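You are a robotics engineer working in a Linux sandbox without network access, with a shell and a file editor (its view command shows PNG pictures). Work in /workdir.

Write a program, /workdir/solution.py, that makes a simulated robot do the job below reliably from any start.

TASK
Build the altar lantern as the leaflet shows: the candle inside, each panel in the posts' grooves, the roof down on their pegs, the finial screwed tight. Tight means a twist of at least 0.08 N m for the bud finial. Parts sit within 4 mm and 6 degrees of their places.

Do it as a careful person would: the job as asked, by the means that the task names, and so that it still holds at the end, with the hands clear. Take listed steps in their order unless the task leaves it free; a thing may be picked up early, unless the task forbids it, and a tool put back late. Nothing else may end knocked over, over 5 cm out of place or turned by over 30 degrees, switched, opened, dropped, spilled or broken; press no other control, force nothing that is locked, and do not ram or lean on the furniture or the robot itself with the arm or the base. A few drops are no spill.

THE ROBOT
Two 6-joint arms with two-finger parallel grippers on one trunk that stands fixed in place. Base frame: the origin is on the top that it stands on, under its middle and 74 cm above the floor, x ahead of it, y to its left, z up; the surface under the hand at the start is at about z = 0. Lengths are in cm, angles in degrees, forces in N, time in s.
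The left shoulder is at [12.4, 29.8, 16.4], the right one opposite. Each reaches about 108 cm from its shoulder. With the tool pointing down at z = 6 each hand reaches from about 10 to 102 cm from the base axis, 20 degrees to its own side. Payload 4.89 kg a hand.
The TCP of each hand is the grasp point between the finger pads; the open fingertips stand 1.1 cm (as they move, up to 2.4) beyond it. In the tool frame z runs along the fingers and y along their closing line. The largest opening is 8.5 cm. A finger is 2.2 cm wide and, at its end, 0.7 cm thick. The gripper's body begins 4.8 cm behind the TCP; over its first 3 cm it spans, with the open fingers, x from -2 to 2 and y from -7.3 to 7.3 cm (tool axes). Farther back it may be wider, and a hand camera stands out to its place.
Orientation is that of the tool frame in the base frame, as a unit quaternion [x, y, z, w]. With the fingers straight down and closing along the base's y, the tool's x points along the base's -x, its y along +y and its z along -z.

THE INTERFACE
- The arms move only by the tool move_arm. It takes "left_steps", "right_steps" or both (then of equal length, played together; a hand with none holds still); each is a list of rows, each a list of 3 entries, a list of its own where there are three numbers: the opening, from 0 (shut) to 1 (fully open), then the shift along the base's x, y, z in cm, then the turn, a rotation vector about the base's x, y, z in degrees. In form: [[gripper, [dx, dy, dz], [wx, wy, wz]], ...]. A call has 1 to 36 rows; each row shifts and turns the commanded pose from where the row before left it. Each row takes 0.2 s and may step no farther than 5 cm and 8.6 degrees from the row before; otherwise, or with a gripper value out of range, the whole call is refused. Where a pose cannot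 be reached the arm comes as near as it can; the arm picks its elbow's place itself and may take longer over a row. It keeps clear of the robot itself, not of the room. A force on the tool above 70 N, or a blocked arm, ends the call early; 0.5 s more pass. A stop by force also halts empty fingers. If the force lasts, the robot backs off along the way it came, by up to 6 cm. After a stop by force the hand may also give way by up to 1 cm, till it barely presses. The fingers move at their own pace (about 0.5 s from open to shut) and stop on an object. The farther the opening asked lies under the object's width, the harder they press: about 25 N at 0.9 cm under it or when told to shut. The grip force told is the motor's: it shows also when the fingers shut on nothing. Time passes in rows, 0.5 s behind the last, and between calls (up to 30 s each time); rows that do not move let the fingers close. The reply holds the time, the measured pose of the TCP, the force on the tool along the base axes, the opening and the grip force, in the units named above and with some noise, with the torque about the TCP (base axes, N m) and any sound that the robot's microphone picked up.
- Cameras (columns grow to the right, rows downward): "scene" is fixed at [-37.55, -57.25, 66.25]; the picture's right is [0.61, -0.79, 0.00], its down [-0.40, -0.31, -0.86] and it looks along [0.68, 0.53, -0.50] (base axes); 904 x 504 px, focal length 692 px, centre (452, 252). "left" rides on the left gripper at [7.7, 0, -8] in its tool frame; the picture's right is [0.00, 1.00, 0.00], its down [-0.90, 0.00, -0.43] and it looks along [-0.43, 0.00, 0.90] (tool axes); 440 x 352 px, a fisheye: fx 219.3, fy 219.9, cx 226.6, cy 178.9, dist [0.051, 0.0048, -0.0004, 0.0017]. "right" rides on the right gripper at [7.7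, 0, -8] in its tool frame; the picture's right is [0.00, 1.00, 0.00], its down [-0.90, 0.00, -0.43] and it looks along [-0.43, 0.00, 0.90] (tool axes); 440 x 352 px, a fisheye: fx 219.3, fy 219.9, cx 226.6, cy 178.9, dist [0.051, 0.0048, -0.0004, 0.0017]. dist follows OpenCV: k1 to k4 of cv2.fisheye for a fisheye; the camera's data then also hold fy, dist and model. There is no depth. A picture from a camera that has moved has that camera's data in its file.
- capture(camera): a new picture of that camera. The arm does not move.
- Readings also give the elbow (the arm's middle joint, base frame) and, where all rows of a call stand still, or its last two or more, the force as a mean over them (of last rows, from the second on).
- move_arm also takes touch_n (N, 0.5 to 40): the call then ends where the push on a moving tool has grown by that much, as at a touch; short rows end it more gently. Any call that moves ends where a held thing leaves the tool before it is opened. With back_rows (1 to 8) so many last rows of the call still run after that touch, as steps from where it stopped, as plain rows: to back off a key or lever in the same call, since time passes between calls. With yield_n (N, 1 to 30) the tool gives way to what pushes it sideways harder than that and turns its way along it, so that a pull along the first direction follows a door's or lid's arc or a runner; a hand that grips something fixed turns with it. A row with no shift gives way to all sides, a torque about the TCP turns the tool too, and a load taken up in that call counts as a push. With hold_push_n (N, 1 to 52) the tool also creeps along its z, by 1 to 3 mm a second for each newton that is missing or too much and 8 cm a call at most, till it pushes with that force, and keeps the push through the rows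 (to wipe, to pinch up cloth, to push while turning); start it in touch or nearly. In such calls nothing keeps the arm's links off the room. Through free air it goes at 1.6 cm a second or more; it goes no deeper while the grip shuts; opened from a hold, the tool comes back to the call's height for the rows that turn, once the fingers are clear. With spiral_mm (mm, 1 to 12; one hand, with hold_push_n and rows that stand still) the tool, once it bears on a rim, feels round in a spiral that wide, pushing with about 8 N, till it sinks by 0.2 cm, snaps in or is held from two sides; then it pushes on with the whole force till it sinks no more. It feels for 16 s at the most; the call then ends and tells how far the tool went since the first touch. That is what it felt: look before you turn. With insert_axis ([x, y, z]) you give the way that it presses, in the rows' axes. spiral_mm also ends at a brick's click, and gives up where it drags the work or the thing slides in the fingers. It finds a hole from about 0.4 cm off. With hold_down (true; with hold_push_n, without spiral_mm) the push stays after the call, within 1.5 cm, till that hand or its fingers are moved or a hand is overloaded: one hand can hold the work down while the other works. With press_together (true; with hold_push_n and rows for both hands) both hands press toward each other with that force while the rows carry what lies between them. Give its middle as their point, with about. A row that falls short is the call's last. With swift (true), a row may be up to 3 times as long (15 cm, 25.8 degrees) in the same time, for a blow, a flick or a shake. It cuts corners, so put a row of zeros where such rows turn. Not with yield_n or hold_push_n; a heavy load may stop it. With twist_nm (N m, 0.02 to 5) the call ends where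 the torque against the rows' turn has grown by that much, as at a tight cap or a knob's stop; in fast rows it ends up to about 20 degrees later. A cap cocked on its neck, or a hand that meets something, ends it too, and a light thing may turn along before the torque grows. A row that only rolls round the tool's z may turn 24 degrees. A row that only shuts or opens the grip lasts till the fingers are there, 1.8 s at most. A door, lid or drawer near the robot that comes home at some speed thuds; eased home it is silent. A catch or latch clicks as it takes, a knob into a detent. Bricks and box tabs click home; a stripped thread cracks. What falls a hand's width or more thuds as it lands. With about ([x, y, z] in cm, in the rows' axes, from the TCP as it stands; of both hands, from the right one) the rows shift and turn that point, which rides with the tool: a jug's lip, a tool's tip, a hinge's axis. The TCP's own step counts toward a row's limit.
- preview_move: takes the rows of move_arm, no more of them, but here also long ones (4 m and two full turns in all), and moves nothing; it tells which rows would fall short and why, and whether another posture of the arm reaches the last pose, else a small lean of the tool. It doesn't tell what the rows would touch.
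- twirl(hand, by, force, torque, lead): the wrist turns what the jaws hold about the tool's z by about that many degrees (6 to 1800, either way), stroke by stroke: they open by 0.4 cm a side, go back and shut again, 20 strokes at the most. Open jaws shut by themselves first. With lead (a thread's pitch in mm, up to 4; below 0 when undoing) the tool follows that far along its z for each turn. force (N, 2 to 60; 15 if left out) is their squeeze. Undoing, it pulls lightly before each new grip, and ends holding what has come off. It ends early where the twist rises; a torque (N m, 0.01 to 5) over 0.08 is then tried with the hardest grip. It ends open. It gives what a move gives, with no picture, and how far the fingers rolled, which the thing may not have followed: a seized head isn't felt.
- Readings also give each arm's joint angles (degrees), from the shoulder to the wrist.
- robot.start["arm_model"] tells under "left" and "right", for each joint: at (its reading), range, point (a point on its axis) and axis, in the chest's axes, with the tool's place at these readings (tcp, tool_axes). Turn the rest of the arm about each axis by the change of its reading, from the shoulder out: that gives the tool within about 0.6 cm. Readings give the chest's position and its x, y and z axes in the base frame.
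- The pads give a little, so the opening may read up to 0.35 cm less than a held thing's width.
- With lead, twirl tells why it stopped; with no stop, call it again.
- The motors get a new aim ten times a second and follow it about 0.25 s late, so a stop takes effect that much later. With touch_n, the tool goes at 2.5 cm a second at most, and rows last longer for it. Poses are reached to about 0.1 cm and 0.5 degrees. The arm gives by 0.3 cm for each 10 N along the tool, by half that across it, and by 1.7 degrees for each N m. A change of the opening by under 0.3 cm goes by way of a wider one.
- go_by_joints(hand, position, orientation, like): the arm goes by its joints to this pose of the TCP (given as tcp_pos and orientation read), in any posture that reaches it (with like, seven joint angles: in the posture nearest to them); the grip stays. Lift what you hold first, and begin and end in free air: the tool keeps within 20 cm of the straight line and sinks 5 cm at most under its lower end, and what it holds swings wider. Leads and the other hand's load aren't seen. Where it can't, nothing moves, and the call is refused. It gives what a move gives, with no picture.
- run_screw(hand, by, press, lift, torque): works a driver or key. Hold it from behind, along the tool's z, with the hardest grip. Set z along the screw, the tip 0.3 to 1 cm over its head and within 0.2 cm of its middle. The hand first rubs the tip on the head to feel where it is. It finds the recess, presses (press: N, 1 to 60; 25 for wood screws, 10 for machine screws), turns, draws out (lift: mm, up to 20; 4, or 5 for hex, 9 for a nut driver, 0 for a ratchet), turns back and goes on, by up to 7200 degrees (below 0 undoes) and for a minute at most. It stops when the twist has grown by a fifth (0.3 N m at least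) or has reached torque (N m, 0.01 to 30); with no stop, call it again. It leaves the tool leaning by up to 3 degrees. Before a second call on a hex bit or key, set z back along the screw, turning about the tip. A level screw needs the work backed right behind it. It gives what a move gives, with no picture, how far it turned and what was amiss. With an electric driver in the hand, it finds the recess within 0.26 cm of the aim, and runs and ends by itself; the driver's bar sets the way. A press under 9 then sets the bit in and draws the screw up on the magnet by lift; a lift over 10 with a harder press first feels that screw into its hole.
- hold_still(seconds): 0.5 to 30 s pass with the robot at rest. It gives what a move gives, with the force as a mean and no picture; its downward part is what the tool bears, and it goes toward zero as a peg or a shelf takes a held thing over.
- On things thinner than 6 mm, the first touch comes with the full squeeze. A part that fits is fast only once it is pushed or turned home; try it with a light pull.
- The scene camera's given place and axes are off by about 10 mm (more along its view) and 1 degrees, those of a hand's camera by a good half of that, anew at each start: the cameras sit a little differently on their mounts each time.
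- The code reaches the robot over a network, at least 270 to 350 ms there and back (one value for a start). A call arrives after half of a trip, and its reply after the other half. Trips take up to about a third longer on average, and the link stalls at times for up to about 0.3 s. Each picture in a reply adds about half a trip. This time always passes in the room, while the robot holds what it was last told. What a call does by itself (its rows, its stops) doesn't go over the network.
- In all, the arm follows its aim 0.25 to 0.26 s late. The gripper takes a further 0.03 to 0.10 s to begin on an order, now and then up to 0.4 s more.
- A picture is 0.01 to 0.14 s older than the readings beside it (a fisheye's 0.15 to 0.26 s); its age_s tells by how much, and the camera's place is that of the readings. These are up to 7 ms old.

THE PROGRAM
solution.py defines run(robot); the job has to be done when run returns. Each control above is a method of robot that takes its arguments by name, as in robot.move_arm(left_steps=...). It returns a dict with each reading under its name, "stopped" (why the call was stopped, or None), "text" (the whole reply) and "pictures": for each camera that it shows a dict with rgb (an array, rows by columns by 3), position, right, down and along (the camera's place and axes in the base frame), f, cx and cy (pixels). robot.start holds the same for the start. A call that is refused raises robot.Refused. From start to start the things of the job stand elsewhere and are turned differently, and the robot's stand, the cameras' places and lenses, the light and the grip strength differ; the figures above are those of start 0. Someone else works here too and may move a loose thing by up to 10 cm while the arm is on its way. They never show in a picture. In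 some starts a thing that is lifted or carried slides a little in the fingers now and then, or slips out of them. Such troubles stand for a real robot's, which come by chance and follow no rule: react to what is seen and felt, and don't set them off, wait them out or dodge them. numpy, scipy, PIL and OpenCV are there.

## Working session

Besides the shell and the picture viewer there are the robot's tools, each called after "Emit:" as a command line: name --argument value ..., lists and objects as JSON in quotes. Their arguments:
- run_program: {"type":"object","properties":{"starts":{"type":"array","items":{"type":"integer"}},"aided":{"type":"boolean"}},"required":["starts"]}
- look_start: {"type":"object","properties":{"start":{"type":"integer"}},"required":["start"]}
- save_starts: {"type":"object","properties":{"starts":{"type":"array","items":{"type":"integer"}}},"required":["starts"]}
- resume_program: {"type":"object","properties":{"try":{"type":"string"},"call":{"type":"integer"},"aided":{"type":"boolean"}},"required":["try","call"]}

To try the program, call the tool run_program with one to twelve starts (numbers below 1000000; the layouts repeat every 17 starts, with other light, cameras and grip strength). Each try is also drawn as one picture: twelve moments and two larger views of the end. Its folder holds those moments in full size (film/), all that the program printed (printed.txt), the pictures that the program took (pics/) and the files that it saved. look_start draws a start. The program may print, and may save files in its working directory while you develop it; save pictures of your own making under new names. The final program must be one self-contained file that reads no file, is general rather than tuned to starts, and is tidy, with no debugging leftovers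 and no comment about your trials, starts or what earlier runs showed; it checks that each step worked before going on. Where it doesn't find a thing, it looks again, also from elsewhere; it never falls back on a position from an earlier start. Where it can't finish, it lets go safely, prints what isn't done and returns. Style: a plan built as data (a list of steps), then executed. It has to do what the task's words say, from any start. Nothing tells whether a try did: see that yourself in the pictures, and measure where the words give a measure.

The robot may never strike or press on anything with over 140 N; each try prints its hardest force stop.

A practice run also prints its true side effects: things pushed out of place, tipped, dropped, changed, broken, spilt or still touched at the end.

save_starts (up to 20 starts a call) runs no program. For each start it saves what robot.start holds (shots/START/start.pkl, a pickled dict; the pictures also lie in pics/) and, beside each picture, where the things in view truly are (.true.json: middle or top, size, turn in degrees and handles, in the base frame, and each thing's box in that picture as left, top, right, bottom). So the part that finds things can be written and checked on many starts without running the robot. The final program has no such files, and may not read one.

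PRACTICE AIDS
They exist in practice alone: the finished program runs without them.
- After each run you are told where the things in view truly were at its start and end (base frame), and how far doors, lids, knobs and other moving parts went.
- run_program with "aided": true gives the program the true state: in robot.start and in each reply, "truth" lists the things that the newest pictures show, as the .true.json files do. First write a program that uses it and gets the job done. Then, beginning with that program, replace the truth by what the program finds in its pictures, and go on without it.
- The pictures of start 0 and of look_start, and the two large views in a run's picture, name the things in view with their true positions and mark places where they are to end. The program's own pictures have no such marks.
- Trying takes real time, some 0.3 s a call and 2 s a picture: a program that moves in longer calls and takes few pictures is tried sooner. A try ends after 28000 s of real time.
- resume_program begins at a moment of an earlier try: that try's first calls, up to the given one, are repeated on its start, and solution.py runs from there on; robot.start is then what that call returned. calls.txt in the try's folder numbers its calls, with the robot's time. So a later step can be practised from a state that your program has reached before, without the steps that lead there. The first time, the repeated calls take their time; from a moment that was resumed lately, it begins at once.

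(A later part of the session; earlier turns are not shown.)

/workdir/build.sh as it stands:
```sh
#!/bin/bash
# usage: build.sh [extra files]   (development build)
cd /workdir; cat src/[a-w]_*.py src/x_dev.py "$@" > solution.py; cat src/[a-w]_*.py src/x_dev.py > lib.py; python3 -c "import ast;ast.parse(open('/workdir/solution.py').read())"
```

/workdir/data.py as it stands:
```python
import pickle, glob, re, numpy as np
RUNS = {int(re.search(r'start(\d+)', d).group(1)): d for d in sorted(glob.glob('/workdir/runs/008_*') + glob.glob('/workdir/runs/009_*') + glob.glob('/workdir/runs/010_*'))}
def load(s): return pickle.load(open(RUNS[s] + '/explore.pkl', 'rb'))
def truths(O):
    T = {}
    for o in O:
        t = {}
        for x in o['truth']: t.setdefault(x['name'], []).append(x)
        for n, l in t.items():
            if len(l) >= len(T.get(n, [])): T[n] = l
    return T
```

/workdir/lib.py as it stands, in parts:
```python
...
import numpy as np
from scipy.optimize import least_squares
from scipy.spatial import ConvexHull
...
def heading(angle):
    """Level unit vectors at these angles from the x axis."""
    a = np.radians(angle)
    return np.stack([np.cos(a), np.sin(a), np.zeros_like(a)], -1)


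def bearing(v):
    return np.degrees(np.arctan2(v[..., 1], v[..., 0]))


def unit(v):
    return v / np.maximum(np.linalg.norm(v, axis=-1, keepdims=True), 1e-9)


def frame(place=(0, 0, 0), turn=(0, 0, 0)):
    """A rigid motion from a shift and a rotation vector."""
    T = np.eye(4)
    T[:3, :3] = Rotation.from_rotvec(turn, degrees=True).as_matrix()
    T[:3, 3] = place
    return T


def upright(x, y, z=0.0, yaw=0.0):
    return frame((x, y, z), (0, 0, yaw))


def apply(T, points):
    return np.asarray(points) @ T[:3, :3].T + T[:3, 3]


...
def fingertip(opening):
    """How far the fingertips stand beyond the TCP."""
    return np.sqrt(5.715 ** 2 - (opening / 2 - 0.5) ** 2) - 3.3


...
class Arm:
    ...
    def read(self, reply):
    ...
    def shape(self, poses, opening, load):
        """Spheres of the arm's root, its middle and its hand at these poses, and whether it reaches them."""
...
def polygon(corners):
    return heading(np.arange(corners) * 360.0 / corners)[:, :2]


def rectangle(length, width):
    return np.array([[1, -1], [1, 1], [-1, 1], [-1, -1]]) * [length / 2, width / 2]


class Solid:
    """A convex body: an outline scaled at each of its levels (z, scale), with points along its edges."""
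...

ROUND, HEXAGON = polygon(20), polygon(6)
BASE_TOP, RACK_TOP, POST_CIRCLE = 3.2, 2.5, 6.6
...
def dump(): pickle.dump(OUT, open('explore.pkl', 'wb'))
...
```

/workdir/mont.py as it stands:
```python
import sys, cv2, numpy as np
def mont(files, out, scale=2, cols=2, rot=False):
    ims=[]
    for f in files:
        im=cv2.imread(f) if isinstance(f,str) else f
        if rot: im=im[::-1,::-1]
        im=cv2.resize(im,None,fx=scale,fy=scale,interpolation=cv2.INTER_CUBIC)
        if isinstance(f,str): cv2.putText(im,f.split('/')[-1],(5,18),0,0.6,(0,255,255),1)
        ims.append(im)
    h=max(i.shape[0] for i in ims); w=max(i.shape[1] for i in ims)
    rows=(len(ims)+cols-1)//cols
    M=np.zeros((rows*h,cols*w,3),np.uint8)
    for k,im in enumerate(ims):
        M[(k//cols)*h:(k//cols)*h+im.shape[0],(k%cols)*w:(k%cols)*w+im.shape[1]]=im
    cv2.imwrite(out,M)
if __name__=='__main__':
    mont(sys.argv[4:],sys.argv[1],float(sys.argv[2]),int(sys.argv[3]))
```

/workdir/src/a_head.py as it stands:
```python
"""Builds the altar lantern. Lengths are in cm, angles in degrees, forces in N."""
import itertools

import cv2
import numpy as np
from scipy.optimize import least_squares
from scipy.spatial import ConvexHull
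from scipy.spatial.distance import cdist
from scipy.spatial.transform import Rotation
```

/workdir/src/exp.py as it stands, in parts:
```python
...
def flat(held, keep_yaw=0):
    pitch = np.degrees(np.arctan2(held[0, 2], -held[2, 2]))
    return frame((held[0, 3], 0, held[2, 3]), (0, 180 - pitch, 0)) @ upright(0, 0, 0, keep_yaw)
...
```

View /workdir/view/a.png

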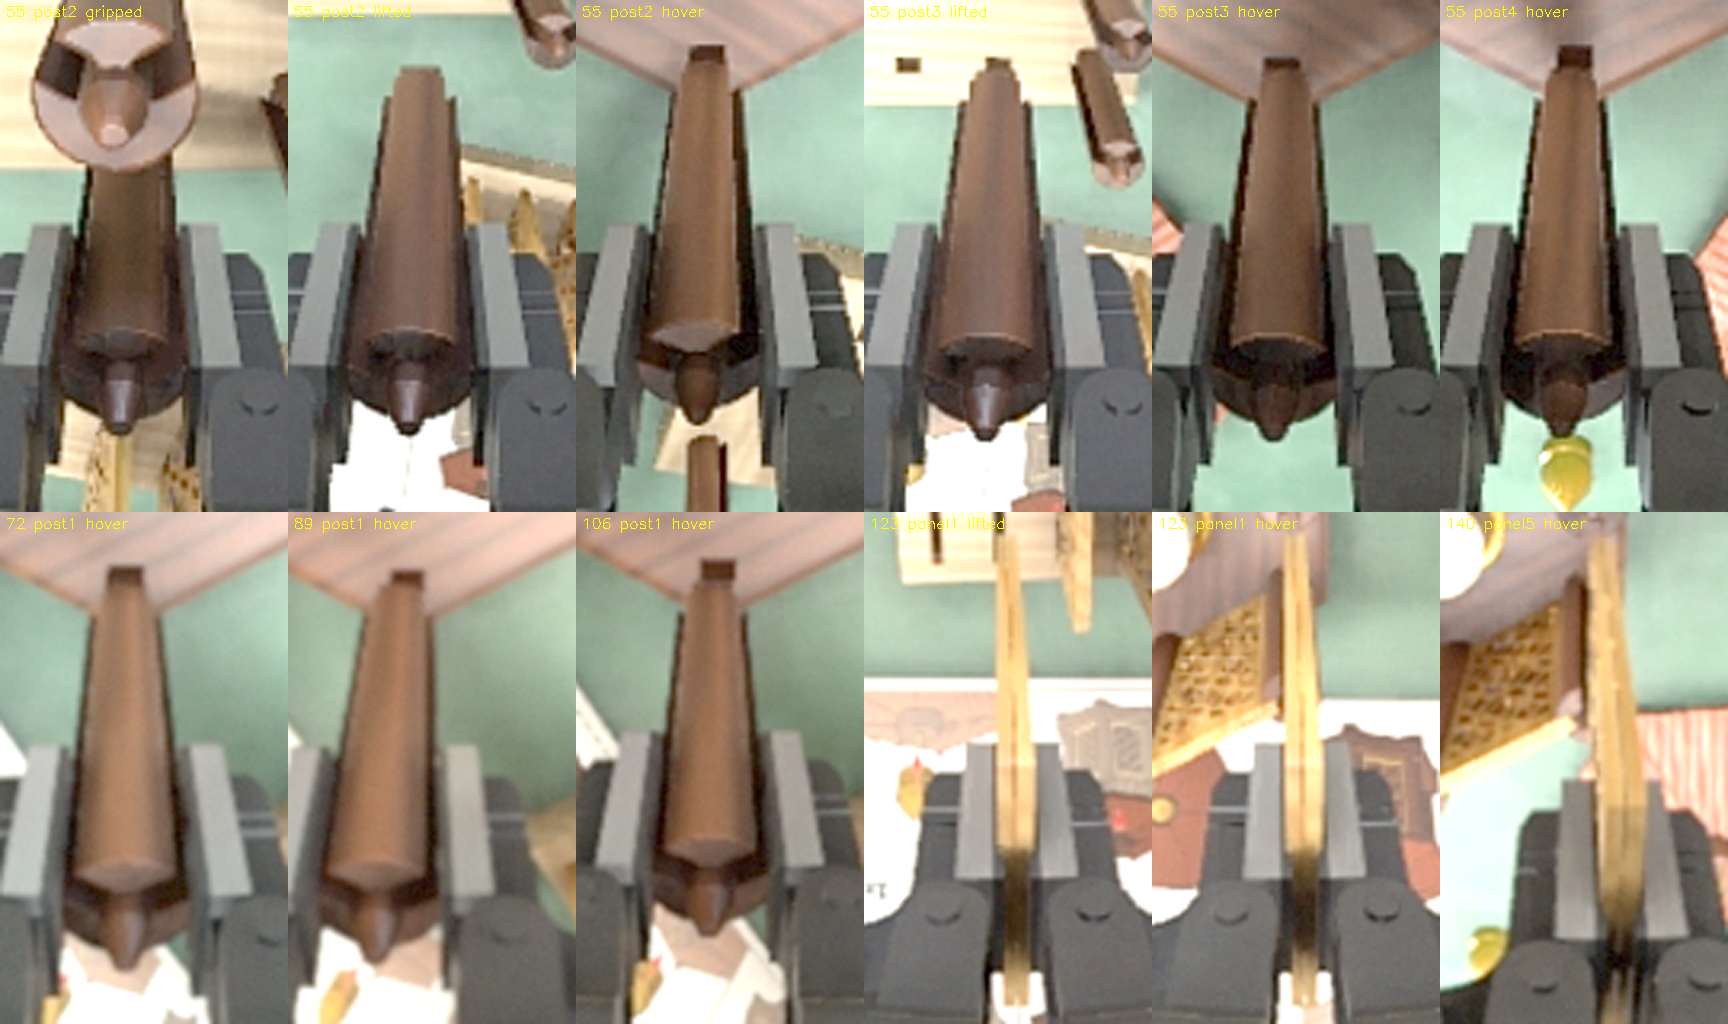

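```bash
cd /workdir && python3 - <<'E'
s=open('src/c_shapes.py').read()
s=s[:s.index('ROUND, HEXAGON')]
s=s.replace('''def rectangle(''','''def segment(first, last, inner):
    """An outline of an arc of the unit circle, closed through some inner points."""
    return np.vstack([heading(np.linspace(first, last, 7))[:, :2], inner])


def rectangle(''')
s+='''ROUND, HEXAGON = polygon(24), polygon(6)
BASE_TOP, RACK_TOP, POST_CIRCLE = 3.2, 2.5, 6.6
TENON, POST_TOP, POST_LENGTH, PANEL_HEIGHT = 2.0, 12.0, 13.0, 10.0
KNOB_TOP, STUD_TOP = 5.1, 6.3

SHAPES = {
    'base': [Solid('walnut', HEXAGON, [(1.4, 8.5), (2.9, 8.7), (BASE_TOP, 8.35)]),
             Solid('brass', ROUND, [(3.5, 2.5), (3.8, 2.5)], weight=0),
             Solid('walnut', ROUND, [(BASE_TOP, 2.05), (3.81, 2.05)], weight=0),
             *[Solid('hollow', rectangle(0.85, 1.25), [(3.1, 1), (BASE_TOP + 0.005, 1)],
                     upright(*POST_CIRCLE * heading(a)[:2], 0, a), weight=3) for a in range(0, 360, 60)]],
    'candle': [Solid('wax', ROUND, [(0, 1.9), (4.4, 1.9)]),
               Solid('gilt', polygon(8), [(4.4, 0.3), (5.0, 0.45), (6.2, 0.05)], weight=0)],
    'post': [*[Solid('ebony', outline, [(TENON, 1), (POST_TOP, 1)])
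               for outline in (segment(0, 101, [[0.37, 0]]), segment(-101, 0, [[0.37, 0]]), segment(139, 221, [[-0.37, 0]]))],
             Solid('hollow', polygon(12), [(TENON + 0.3, 0.8), (POST_TOP - 0.1, 0.8)], weight=0),
             Solid('ebony', rectangle(0.8, 1.2), [(0, 0.8), (0.15, 1), (TENON, 1)]),
             Solid('ebony', polygon(8), [(POST_TOP - 0.2, 0.36), (12.55, 0.36), (POST_LENGTH, 0.14)])],
    'panel': [Solid('gilt', rectangle(5.8, 0.5), [(0, 1), (PANEL_HEIGHT, 1)])],
    'roof': [Solid('red', HEXAGON, [(1.0, 9.4), (1.2, 9.4), (3.6, 1.6)]),
             Solid('walnut', ROUND, [(3.5, 1.65), (KNOB_TOP, 1.65)]),
             Solid('brass', polygon(8), [(KNOB_TOP, 0.25), (STUD_TOP, 0.25)], weight=0)],
    'finial': [Solid('brass', ROUND, [(0, 1.25), (1.0, 1.38), (1.4, 1.2)]),
               Solid('brass', ROUND, [(1.4, 1.2), (2.2, 1.35), (3.0, 1.0), (4.1, 0.05)])],
    'post rack': [Solid('pine', rectangle(9.0, 13.5), [(0, 1), (RACK_TOP, 1)])],
    'panel rack': [Solid('pine', rectangle(7.5, 18.6), [(0, 1), (RACK_TOP, 1)])],
}


def finger_solids(opening):
    """The fingers and their links as the hand's camera sees them, in the tool frame."""
    y, z = opening / 2, fingertip(opening)
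    boxes = [(2.3, y, y + 1.3, z - 4.0, z + 0.1), (3.0, y + 0.1, y + 2.2, z - 6.0, z - 2.2),
             (4.0, y + 0.1, y + 3.8, z - 7.0, z - 4.2), (4.0, 0.9, 7.3, -9.0, z - 6.0)]
    return [Solid('robot', rectangle(length, far - near), [(low, 1), (high, 1)], upright(0, sign * (near + far) / 2))
            for length, near, far, low, high in boxes for sign in (-1, 1)]


class Part:
    """A rigid thing, placed in the frame of what carries it."""

    def __init__(self, kind, local, carrier=None, solids=None):
        self.kind, self.local, self.carrier = kind, local, carrier
        self.solids = SHAPES[kind] if solids is None else solids

    @property
    def pose(self):
        return self.local if self.carrier is None else self.carrier.pose @ self.local

    def rides_on(self, other):
        return self is other or (self.carrier is not None and self.carrier.rides_on(other))

    def hand_over(self, carrier):
        self.local = self.pose if carrier is None else np.linalg.inv(carrier.pose) @ self.pose
        self.carrier = carrier
'''
open('src/c_shapes.py','w').write(s)
E
cat > src/d_sight.py <<'E'


# ---------------------------------------------------------------- seeing

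# Colours (from above, from the side) as multiples of the bench's red, green and blue.
PAINTS = {
    'bench': [(1.0, 1.0, 1.0), (1.0, 1.0, 1.0)],
    'walnut': [(1.35, 0.72, 0.8), (0.6, 0.3, 0.3)],
    'ebony': [(1.1, 0.6, 0.7), (0.55, 0.25, 0.22)],
    'hollow': [(0.35, 0.14, 0.15), (0.25, 0.1, 0.1)],
    'pine': [(2.0, 1.3, 1.15), (1.2, 0.8, 0.65)],
    'gilt': [(2.0, 1.2, 0.7), (1.2, 0.6, 0.25)],
    'brass': [(1.4, 0.8, 0.2), (1.0, 0.6, 0.15)],
    'red': [(1.9, 0.75, 0.65), (1.0, 0.35, 0.3)],
    'wax': [(2.3, 1.6, 1.7), (1.3, 0.95, 0.9)],
    'robot': [(np.nan,) * 3, (np.nan,) * 3],
}


def cast(eye, rays, parts):
    """How far rays from the eye go among these parts, and the colour that they meet."""
    depth = eye[2] / np.maximum(-rays[:, 2], 1e-3)
    colour = np.ones_like(rays)
    for part in parts:
        pose = part.pose
        origin, ways = (eye - pose[:3, 3]) @ pose[:3, :3], rays @ pose[:3, :3]
        for solid in part.solids:
            to = solid.centre - origin
            near = np.flatnonzero(to @ to - (ways @ to) ** 2 < solid.radius ** 2)
            if len(near):
                slope = ways[near] @ solid.planes[:, :3].T + 1e-12
                reach = -(solid.planes @ [*origin, 1]) / slope
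                entry = np.where(slope < 0, reach, -np.inf)
                first = entry.max(1)
                hit = (first > 0) & (first < np.where(slope > 0, reach, np.inf).min(1)) & (first < depth[near])
                upward = solid.planes[entry[hit].argmax(1), :3] @ pose[2, :3] > 0.6
                depth[near[hit]] = first[hit]
                colour[near[hit]] = np.where(upward[:, None], *PAINTS[solid.paint])
    return depth, colour


class View:
    """One picture of a hand's camera, with its colours as multiples of the bench's."""

    def __init__(self, picture, mount):
        rgb = picture['rgb'].astype(np.float32)
        red, green, blue = np.moveaxis(cv2.blur(rgb, (3, 3)), 2, 0)
        bench = (green > 1.12 * red) & (green > 1.05 * blue) & (green > 40)
        self.rgb = rgb / np.median(rgb[bench] if bench.sum() > 500 else rgb.reshape(-1, 3), 0).clip(1)
        self.focal = np.array([picture['f'], picture['fy']])
        self.middle = np.array([picture['cx'], picture['cy']])
        self.dist = picture['dist']
        self.given = np.eye(4)
        self.given[:3, :3] = Rotation.from_matrix(np.transpose([picture[k] for k in ('right', 'down', 'along')])).as_matrix()
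        self.given[:3, 3] = picture['position']
        self.mount = mount
        self.blinds = []
        self.arms = np.zeros((0, 4))

    @property
    def pose(self):
        return self.given @ self.mount.local

    def project(self, points):
        pose = self.pose
        q = (points - pose[:3, 3]) @ pose[:3, :3]
        off = np.maximum(np.hypot(q[..., :1], q[..., 1:2]), 1e-9)
        angle = np.arctan2(off, q[..., 2:])
        return self.middle + self.focal * angle * np.polyval([*self.dist[::-1], 1], angle ** 2) * q[..., :2] / off

    def shows(self, pixels, margin=3):
        inside = (pixels > margin) & (pixels < np.array(self.rgb.shape[1::-1]) - 1 - margin)
        return inside.all(-1) & (np.linalg.norm(pixels - self.middle, axis=-1) < 238 - margin)

    def sample(self, image, pixels):
        pixels = pixels.astype(np.float32)
        return cv2.remap(image, pixels[..., 0], pixels[..., 1], cv2.INTER_CUBIC, borderMode=cv2.BORDER_REPLICATE)

    def behind_arms(self, points):
        eye = self.pose[:3, 3]
        to = self.arms[:, :3] - eye
        along = unit(points - eye) @ to.T
        return ((np.sum(to * to, 1) - along ** 2 < self.arms[:, 3] ** 2) & (along > 0)
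                & (along < np.linalg.norm(points - eye, axis=1)[:, None])).any(1)


class Edges:
    """The edges that some parts should show in a view, and the colour steps that are there across them."""

    STEP = 0.5

    def __init__(self, view, parts, scene, reach):
        self.view, self.parts = view, parts
        eye = view.pose[:3, 3]
        marks, owner, weight = [], [], []
        for index, part in enumerate(parts):
            origin = apply(np.linalg.inv(part.pose), eye)
            for solid in part.solids:
                facing = np.einsum('nfk,nk->nf', solid.marks[:, 2:], origin - solid.marks[:, 0]) > 0
                sharp = np.sum(solid.marks[:, 2] * solid.marks[:, 3], 1) < 0.6
                drawn = solid.marks[((facing[:, 0] != facing[:, 1]) | (facing.all(1) & sharp)) & (solid.weight > 0)]
                marks.append(drawn[:, :2])
                owner += [index] * len(drawn)
                weight += [solid.weight] * len(drawn)
        marks, self.owner, self.weight = np.vstack(marks), np.array(owner), np.array(weight, float)
        self.local = marks[:, 0]
        points, along = self.points(), np.einsum('nij,nj->ni', self.poses()[:, :3, :3], marks[:, 1])
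        rays, distance = unit(points - eye), np.linalg.norm(points - eye, axis=1)
        aside = unit(np.cross(rays, along)) * 0.7 / view.focal[0]
        depth, colour = cast(eye, unit(np.vstack([rays, rays + aside, rays - aside])), [*scene, *view.blinds])
        _, ahead, behind = np.split(colour, 3)
        self.pixels = view.project(points)
        run = view.project(points + 0.1 * along) - self.pixels
        self.normals = unit(run[:, ::-1] * [-1, 1])
        self.normals *= np.sign(np.sum(self.normals * (view.project(points + aside) - self.pixels), 1))[:, None]
        step, shade = ahead - behind, unit(ahead + behind)
        probe = step - 0.75 * np.sum(step * shade, 1, keepdims=True) * shade
        contrast = np.nan_to_num(np.sum(step * probe, 1) / np.sum((ahead + behind) ** 2, 1))
        self.weight *= np.minimum(np.linalg.norm(run, axis=1) * 1.5, 1)
        keep = ((depth[:len(points)] > distance - 0.08) & (contrast > 0.004) & view.shows(self.pixels)
                & ~view.behind_arms(points))
        for name in ('local', 'owner', 'weight', 'pixels', 'normals'):
            setattr(self, name, getattr(self, name)[keep])
        self.offsets = np.arange(-reach, reach + 0.1, self.STEP)
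        self.steps = np.zeros((0, len(self.offsets)))
        if keep.any():
            probe = (probe / np.sum(step * probe, 1, keepdims=True).clip(1e-6))[keep]
            line = self.pixels[:, None] + self.offsets[:, None] * self.normals[:, None]
            tangent = self.normals[:, None, ::-1] * [-1, 1]
            colours = sum(view.sample(view.rgb, line + k * tangent) for k in (-1, 0, 1)) / 3
            self.steps = gaussian_filter1d(np.einsum('nsk,nk->ns', colours, probe), 1.3, order=1, mode='nearest') / self.STEP

    def poses(self):
        return np.array([part.pose for part in self.parts])[self.owner]

    def points(self):
        poses = self.poses()
        return np.einsum('nij,nj->ni', poses[:, :3, :3], self.local) + poses[:, :3, 3]

    def shifts(self):
        """How far the edges now lie from where they were first drawn, across themselves."""
        return np.sum((self.view.project(self.points()) - self.pixels) * self.normals, 1)

    def support(self, shifts):
        """How well the picture bears out each of several sets of shifts."""
        strength = self.steps.clip(0) / (self.steps.clip(0) + 0.12)
        index = np.rint((shifts - self.offsets[0]) / self.STEP).astype(int).clip(0, len(self.offsets) - 1)
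        return strength[np.arange(len(strength)), index] @ self.weight

    def lock(self, shifts):
        """Ties each edge to the colour step nearest to these shifts."""
        before, here, after = self.steps[:, :-2], self.steps[:, 1:-1], self.steps[:, 2:]
        merit = np.where((here > before) & (here >= after), here, 0) * np.exp(-(self.offsets[1:-1] - shifts[:, None]) ** 2 / 4)
        at = np.arange(len(here)), merit.argmax(1)
        bend = np.minimum(before[at] - 2 * here[at] + after[at], -1e-9)
        self.found = self.offsets[1:-1][at[1]] + self.STEP * (0.5 * (before[at] - after[at]) / bend).clip(-1, 1)
        self.trust = self.weight * (merit[at] > 1e-4) * (here[at] / 0.12).clip(0, 1) ** 2

    def agreement(self):
        """The weight of the edges that the picture shows where they now lie, and of them all."""
        return (np.sqrt(self.trust * self.weight) * (np.abs(self.found - self.shifts()) < 1.2)).sum(), self.weight.sum()


class Play:
    """How far some parts may be off: likely shifts and turns in each one's frame, about a point in it."""

    def __init__(self, *entries):
        self.entries = [(part, part.local @ frame(pivot), frame(-np.array(pivot)), np.array(spread, float))
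                        for part, spread, pivot in entries]
        self.free = np.flatnonzero(np.concatenate([spread for *_, spread in self.entries]))
        self.now = np.zeros(len(self.free))

    def set(self, amounts):
        self.now = amounts
        every = np.zeros((len(self.entries), 6))
        every.flat[self.free] = amounts
        for (part, before, after, spread), amount in zip(self.entries, every):
            part.local = before @ frame(*np.split(amount * spread, 2)) @ after

    def slopes(self, edges):
        """The edges' shifts, and how they change with each amount."""
        now, columns = self.now, []
        for nudge in [*np.eye(len(now)) * 1e-3, 0]:
            self.set(now + nudge)
            columns.append(np.concatenate([e.shifts() for e in edges]))
        return columns[-1], (np.array(columns[:-1]) - columns[-1]).T / 1e-3

    def hunt(self, edges):
        """Locks the edges of one view at the best of many trial poses."""
        shifts, slopes = self.slopes([edges])
        chance = np.random.default_rng(0)
        best = np.zeros((1, len(self.now)))
        for width, count in ((1.2, 3000), (0.3, 1000), (0.1, 600), (0.03, 400)):
            trials = np.vstack([best, best[chance.integers(len(best), size=count)] + chance.normal(0, width, (count, len(self.now)))])
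            merit = edges.support(shifts + trials @ slopes.T) * np.exp(-0.01 * np.sum(trials ** 2, 1))
            best = trials[np.argsort(-merit)[:count // 200]]
        edges.lock(shifts + slopes @ best[0])
        return best[0]

    def solve(self, edges, widths):
        """Fits the amounts to locked edges, heeding less and less those that lie far off."""
        found, trust = np.concatenate([e.found for e in edges]), np.concatenate([e.trust for e in edges])
        for width in widths:
            shifts, slopes = self.slopes(edges)
            change = np.zeros_like(self.now)
            for _ in range(5):
                heed = trust / (1 + ((found - shifts - slopes @ change) / width) ** 2) ** 2
                change = np.linalg.solve(slopes.T @ (heed[:, None] * slopes) + np.eye(len(change)),
                                         slopes.T @ (heed * (found - shifts)) - self.now)
            self.set(self.now + change)


def refine(views, parts, scene, play, rounds=2):
    """Fits poses that are nearly right to the edges in some views; tells what share of them agrees, and of how many."""
    for _ in range(rounds):
        edges = [Edges(view, parts, scene, 5) for view in views]
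        for e in edges:
            e.lock(np.zeros(len(e.weight)))
        play.solve(edges, (2.0, 1.0))
    agreed, total = np.sum([e.agreement() for e in edges], 0)
    return agreed / max(total, 1), total


def track(view, parts, scene, play, reach=16):
    """Fits poses that may be off by some pixels to the edges in one view."""
    edges = Edges(view, parts, scene, reach)
    if len(edges.weight):
        play.set(play.hunt(edges))
    return refine([view], parts, scene, play)
E
sed -i 's/^from scipy.optimize import least_squares/from scipy.ndimage import gaussian_filter1d/; /ConvexHull/d' src/a_head.py; ./build.sh
cat > ovl.py <<'E'
from lib import *
from mont import mont
from data import *
t_ = np.radians(25.5)
NOM = np.eye(4); NOM[:3,0]=[0,1,0]; NOM[:3,1]=[-np.cos(t_),0,-np.sin(t_)]; NOM[:3,2]=[-np.sin(t_),0,np.cos(t_)]; NOM[:3,3]=[7.7,0.02,-8.02]
def mkview(o, mounts):
    v = View(o['pic'], mounts[o['side']]); v.tag = o['tag']; v.side = o['side']; v.raw = o['pic']['rgb']
    v.tool = v.given @ np.linalg.inv(NOM); v.width = o['reply'][o['side'] + '_width']
    v.blinds = [Part('hand', v.tool, solids=finger_solids(v.width))]
    return v
def newmounts(): return {s: Part('mount', np.eye(4), solids=[]) for s in ('left', 'right')}
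def six(T): return np.r_[T[:3, 3], Rotation.from_matrix(T[:3, :3]).as_rotvec(degrees=True)]
def xyw(T): return np.r_[T[:2, 3], bearing(T[:3, 0])]
def truthparts(T):
    P = {}
    for k, n in (('base', 'lantern base'), ('candle', 'battery candle'), ('roof', 'lantern roof'), ('finial', 'bud finial')):
        if n in T: t = T[n][0]; P[k] = Part(k, upright(*t['centre'][:2], 0, t['yaw']))
    scene = list(P.values())
    for k, n, slots in (('post', 'lantern post', [(i * 2.3, j * 4.5, 0.5) for i in (-1, 1) for j in (-1, 0, 1)]), ('panel', 'pierced panel', [(0, -7.5 + 3 * j, 0.4) for j in range(6)])):
        C = np.array([t['centre'] for t in T[n]]); c = C.mean(0); yaw = np.mean([t['yaw'] for t in T[n]])
        S = apply(upright(0, 0, 0, yaw), slots); m = cdist(C - c, S * [1, 1, 0]).argmin(1); D = C - c
        yaw += np.degrees(np.sum(S[m, 0] * D[:, 1] - S[m, 1] * D[:, 0]) / np.sum(S[m, :2] ** 2))
        r = P[k + ' rack'] = Part(k + ' rack', upright(c[0], c[1], 0, yaw)); scene += [r] + [Part(k, frame(s), r) for s in slots]
    return P, scene
def group(root, scene): return [p for p in scene if p.rides_on(root)]
def show(view, parts, scene, scale=5, box=560, gain=1.3):
    im = cv2.resize(np.clip((view.raw[:, :, ::-1] / 255.) ** 0.8 * 255 * gain, 0, 255).astype(np.uint8), None, fx=scale, fy=scale, interpolation=cv2.INTER_CUBIC)
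    e = Edges(view, parts, scene, 5)
    if not len(e.weight): return cv2.resize(im, (box, box))
    e.lock(np.zeros(len(e.weight))); S = lambda u: tuple(np.round(((u + 0.5) * scale - 0.5) * 4).astype(int))
    h = np.ptp(e.pixels, axis=0).max() / 2 * 1.15 * scale; rad = int(max(4, 5 * 2 * h / box))
    for u, n, f, t in zip(e.pixels, e.normals, e.found, e.trust / e.weight):
        cv2.circle(im, S(u), rad, (255, 255, 0) if t > 0.3 and abs(f) < 1.2 else (0, 0, 255), -1, cv2.LINE_AA, 2)
        if t > 0.3: cv2.line(im, S(u), S(u + n * f), (255, 255, 255), 1, cv2.LINE_AA, 2)
    c = (e.pixels.min(0) + e.pixels.max(0)) / 2 * scale
    M = np.array([[box / 2 / h, 0, box / 2 - c[0] * box / 2 / h], [0, box / 2 / h, box / 2 - c[1] * box / 2 / h]])
    return cv2.warpAffine(cv2.GaussianBlur(im, (0, 0), max(0.3, 0.4 * 2 * h / box)), M, (box, box))
FLAT = lambda s, a: (s, s, 0, 0, 0, a)
O3 = (0, 0, 0)
def calibrate(V, P, scene, mounts, kinds=('base',)):
    E = []; b = P['base']
    for v in V:
        e = Edges(v, [b], scene, 24); pl = Play((b, (0.8, 0.8, 0.6, 0, 0, 2.5), O3)); pl.hunt(e); pl.set(pl.now * 0); E.append(e)
    pl = Play(*[(m, (0.6, 0.6, 0.8, 0.6, 0.6, 0.6), O3) for m in mounts.values()], *[(P[k], FLAT(1, 3), O3) for k in kinds])
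    pl.solve(E, (20, 8, 3, 1.5))
    return refine(V, [p for k in kinds for p in group(P[k], scene)], scene, pl)
E
cat > t3.py <<'E'
from ovl import *
import time, sys
CAL = {}
for s in sorted(RUNS):
    O = load(s); mounts = newmounts(); P, scene = truthparts(truths(O)); t0 = time.time()
    V = [mkview(o, mounts) for o in O]; B = [v for v in V if v.tag == 'base']; T0 = xyw(P['base'].pose)
    q = calibrate(B, P, scene, mounts)
    CAL[s] = {k: m.local for k, m in mounts.items()}
    b = P['base']; keep = b.local; err = []
    for v in B:
        track(v, [b], scene, Play((b, FLAT(0.4, 3), O3))); err.append(xyw(b.pose) - xyw(keep)); b.local = keep
    print(s, len(B), 'q %.2f' % q[0], 'base-truth', (xyw(b.pose) - T0), 'L', six(mounts['left'].local), 'R', six(mounts['right'].local), 'scatter mm', np.sqrt(np.mean(np.square(err), 0)) * [10, 10, 1], '%.1fs' % (time.time() - t0))
    if s in (21, 22): mont([show(v, [b], scene) for v in B[:3]], f'view/c{s}.png', 1, 3)
pickle.dump(CAL, open('cal.pkl', 'wb'))
mont(['view/c21.png', 'view/c22.png'], 'view/a.png', 1, 1)
E
python3 t3.py
```

```text
17 4 q 0.95 base-truth [-0.09  0.01  0.73] L [0. 0. 0. 0. 0. 0.] R [-0.11  0.01 -0.26 -0.01  0.4  -0.03] scatter mm [0.14 0.13 0.02] 1.5s
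18 8 q 0.96 base-truth [0.13 0.03 0.82] L [-0.22  0.34 -0.52  0.27  0.15 -0.19] R [-0.07  0.09  0.55  0.23  0.95  0.19] scatter mm [0.17 0.13 0.03] 3.1s
19 8 q 0.96 base-truth [-0.04 -0.01  0.42] L [ 0.55  0.35 -0.86 -0.64  0.42  0.13] R [-0.65 -0.01 -1.73 -0.38 -0.28 -0.41] scatter mm [0.11 0.27 0.02] 2.8s
20 8 q 0.96 base-truth [0.04 0.05 0.19] L [-0.08  0.17 -0.02  0.25 -0.7   0.74] R [-0.17  0.18  0.79  0.31 -0.33 -0.04] scatter mm [0.23 0.15 0.04] 3.2s
21 8 q 0.96 base-truth [-0.06  0.11 -0.66] L [ 0.35  0.4  -0.89  0.65 -0.    0.03] R [0.47 0.26 0.66 0.55 0.47 0.21] scatter mm [0.11 0.25 0.03] 2.6s
22 6 q 0.95 base-truth [-0.03  0.07 -0.53] L [-0.25  0.37  0.12  0.65 -0.33 -0.12] R [ 0.16  0.74  0.64 -0.04 -0.69  0.13] scatter mm [0.1  0.11 0.05] 2.2s
23 8 q 0.95 base-truth [0.04 0.02 0.26] L [ 0.08  0.58 -0.98  0.27  0.55 -0.14] R [-0.17  0.35 -0.22 -0.    0.63 -0.23] scatter mm [0.16 0.14 0.04] 2.7s
24 8 q 0.95 base-truth [-0.07 -0.07 -0.52] L [ 0.27  0.07 -0.4   0.24  0.07  0.1 ] R [ 0.25 -0.3   0.74  0.04  0.04 -0.47] scatter mm [0.1  0.31 0.03] 2.6s
25 8 q 0.97 base-truth [ 0.06 -0.02  0.17] L [ 0.19  0.86  0.28  0.11  0.88 -0.25] R [-0.24  0.76 -0.76  0.2  -0.32  0.17] scatter mm [0.11 0.22 0.02] 2.2s
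26 8 q 0.96 base-truth [ 0.03  0.01 -0.34] L [-0.31 -0.15 -0.07 -0.37  0.03 -0.47] R [-0.22  0.3   0.48 -0.12  0.14 -0.38] scatter mm [0.14 0.19 0.03] 2.4s
27 4 q 0.97 base-truth [-0.03  0.08 -0.41] L [0. 0. 0. 0. 0. 0.] R [-0.12  0.31  0.17  0.11  0.55  0.23] scatter mm [0.03 0.1  0.03] 1.4s
28 8 q 0.95 base-truth [ 0.08  0.06 -0.02] L [ 0.36 -0.05 -0.72  0.49 -0.03 -0.12] R [-0.24  0.21 -0.8   0.4  -0.14  0.39] scatter mm [0.13 0.2  0.03] 2.7s
29 8 q 0.96 base-truth [-0.06 -0.06 -0.1 ] L [-0.19  0.3  -0.25  0.19  0.1  -0.41] R [ 0.35 -0.14  0.05  0.7  -0.05 -0.14] scatter mm [0.19 0.24 0.02] 2.6s
30 8 q 0.96 base-truth [-0.    0.04 -0.2 ] L [-0.29  0.43 -0.02 -0.46  0.11  0.32] R [ 0.61  0.23 -0.84 -0.35  0.07  0.07] scatter mm [0.19 0.22 0.04] 2.6s
31 4 q 0.97 base-truth [ 0.05 -0.09 -1.14] L [0. 0. 0. 0. 0. 0.] R [ 0.48  0.81  0.65  0.03 -0.27 -0.  ] scatter mm [0.08 0.18 0.01] 1.3s
32 8 q 0.94 base-truth [-0.11  0.03 -0.03] L [-0.08 -0.23 -1.29  0.11 -0.43  0.05] R [ 0.11 -0.13  0.48  0.32 -0.75  0.38] scatter mm [0.24 0.29 0.02] 2.4s
33 8 q 0.96 base-truth [-0.08  0.1   0.18] L [ 0.3  -0.07 -0.1  -0.07  0.21 -0.36] R [-0.5  -0.38 -0.26  0.34  0.13 -0.49] scatter mm [0.15 0.2  0.03] 2.6s
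```

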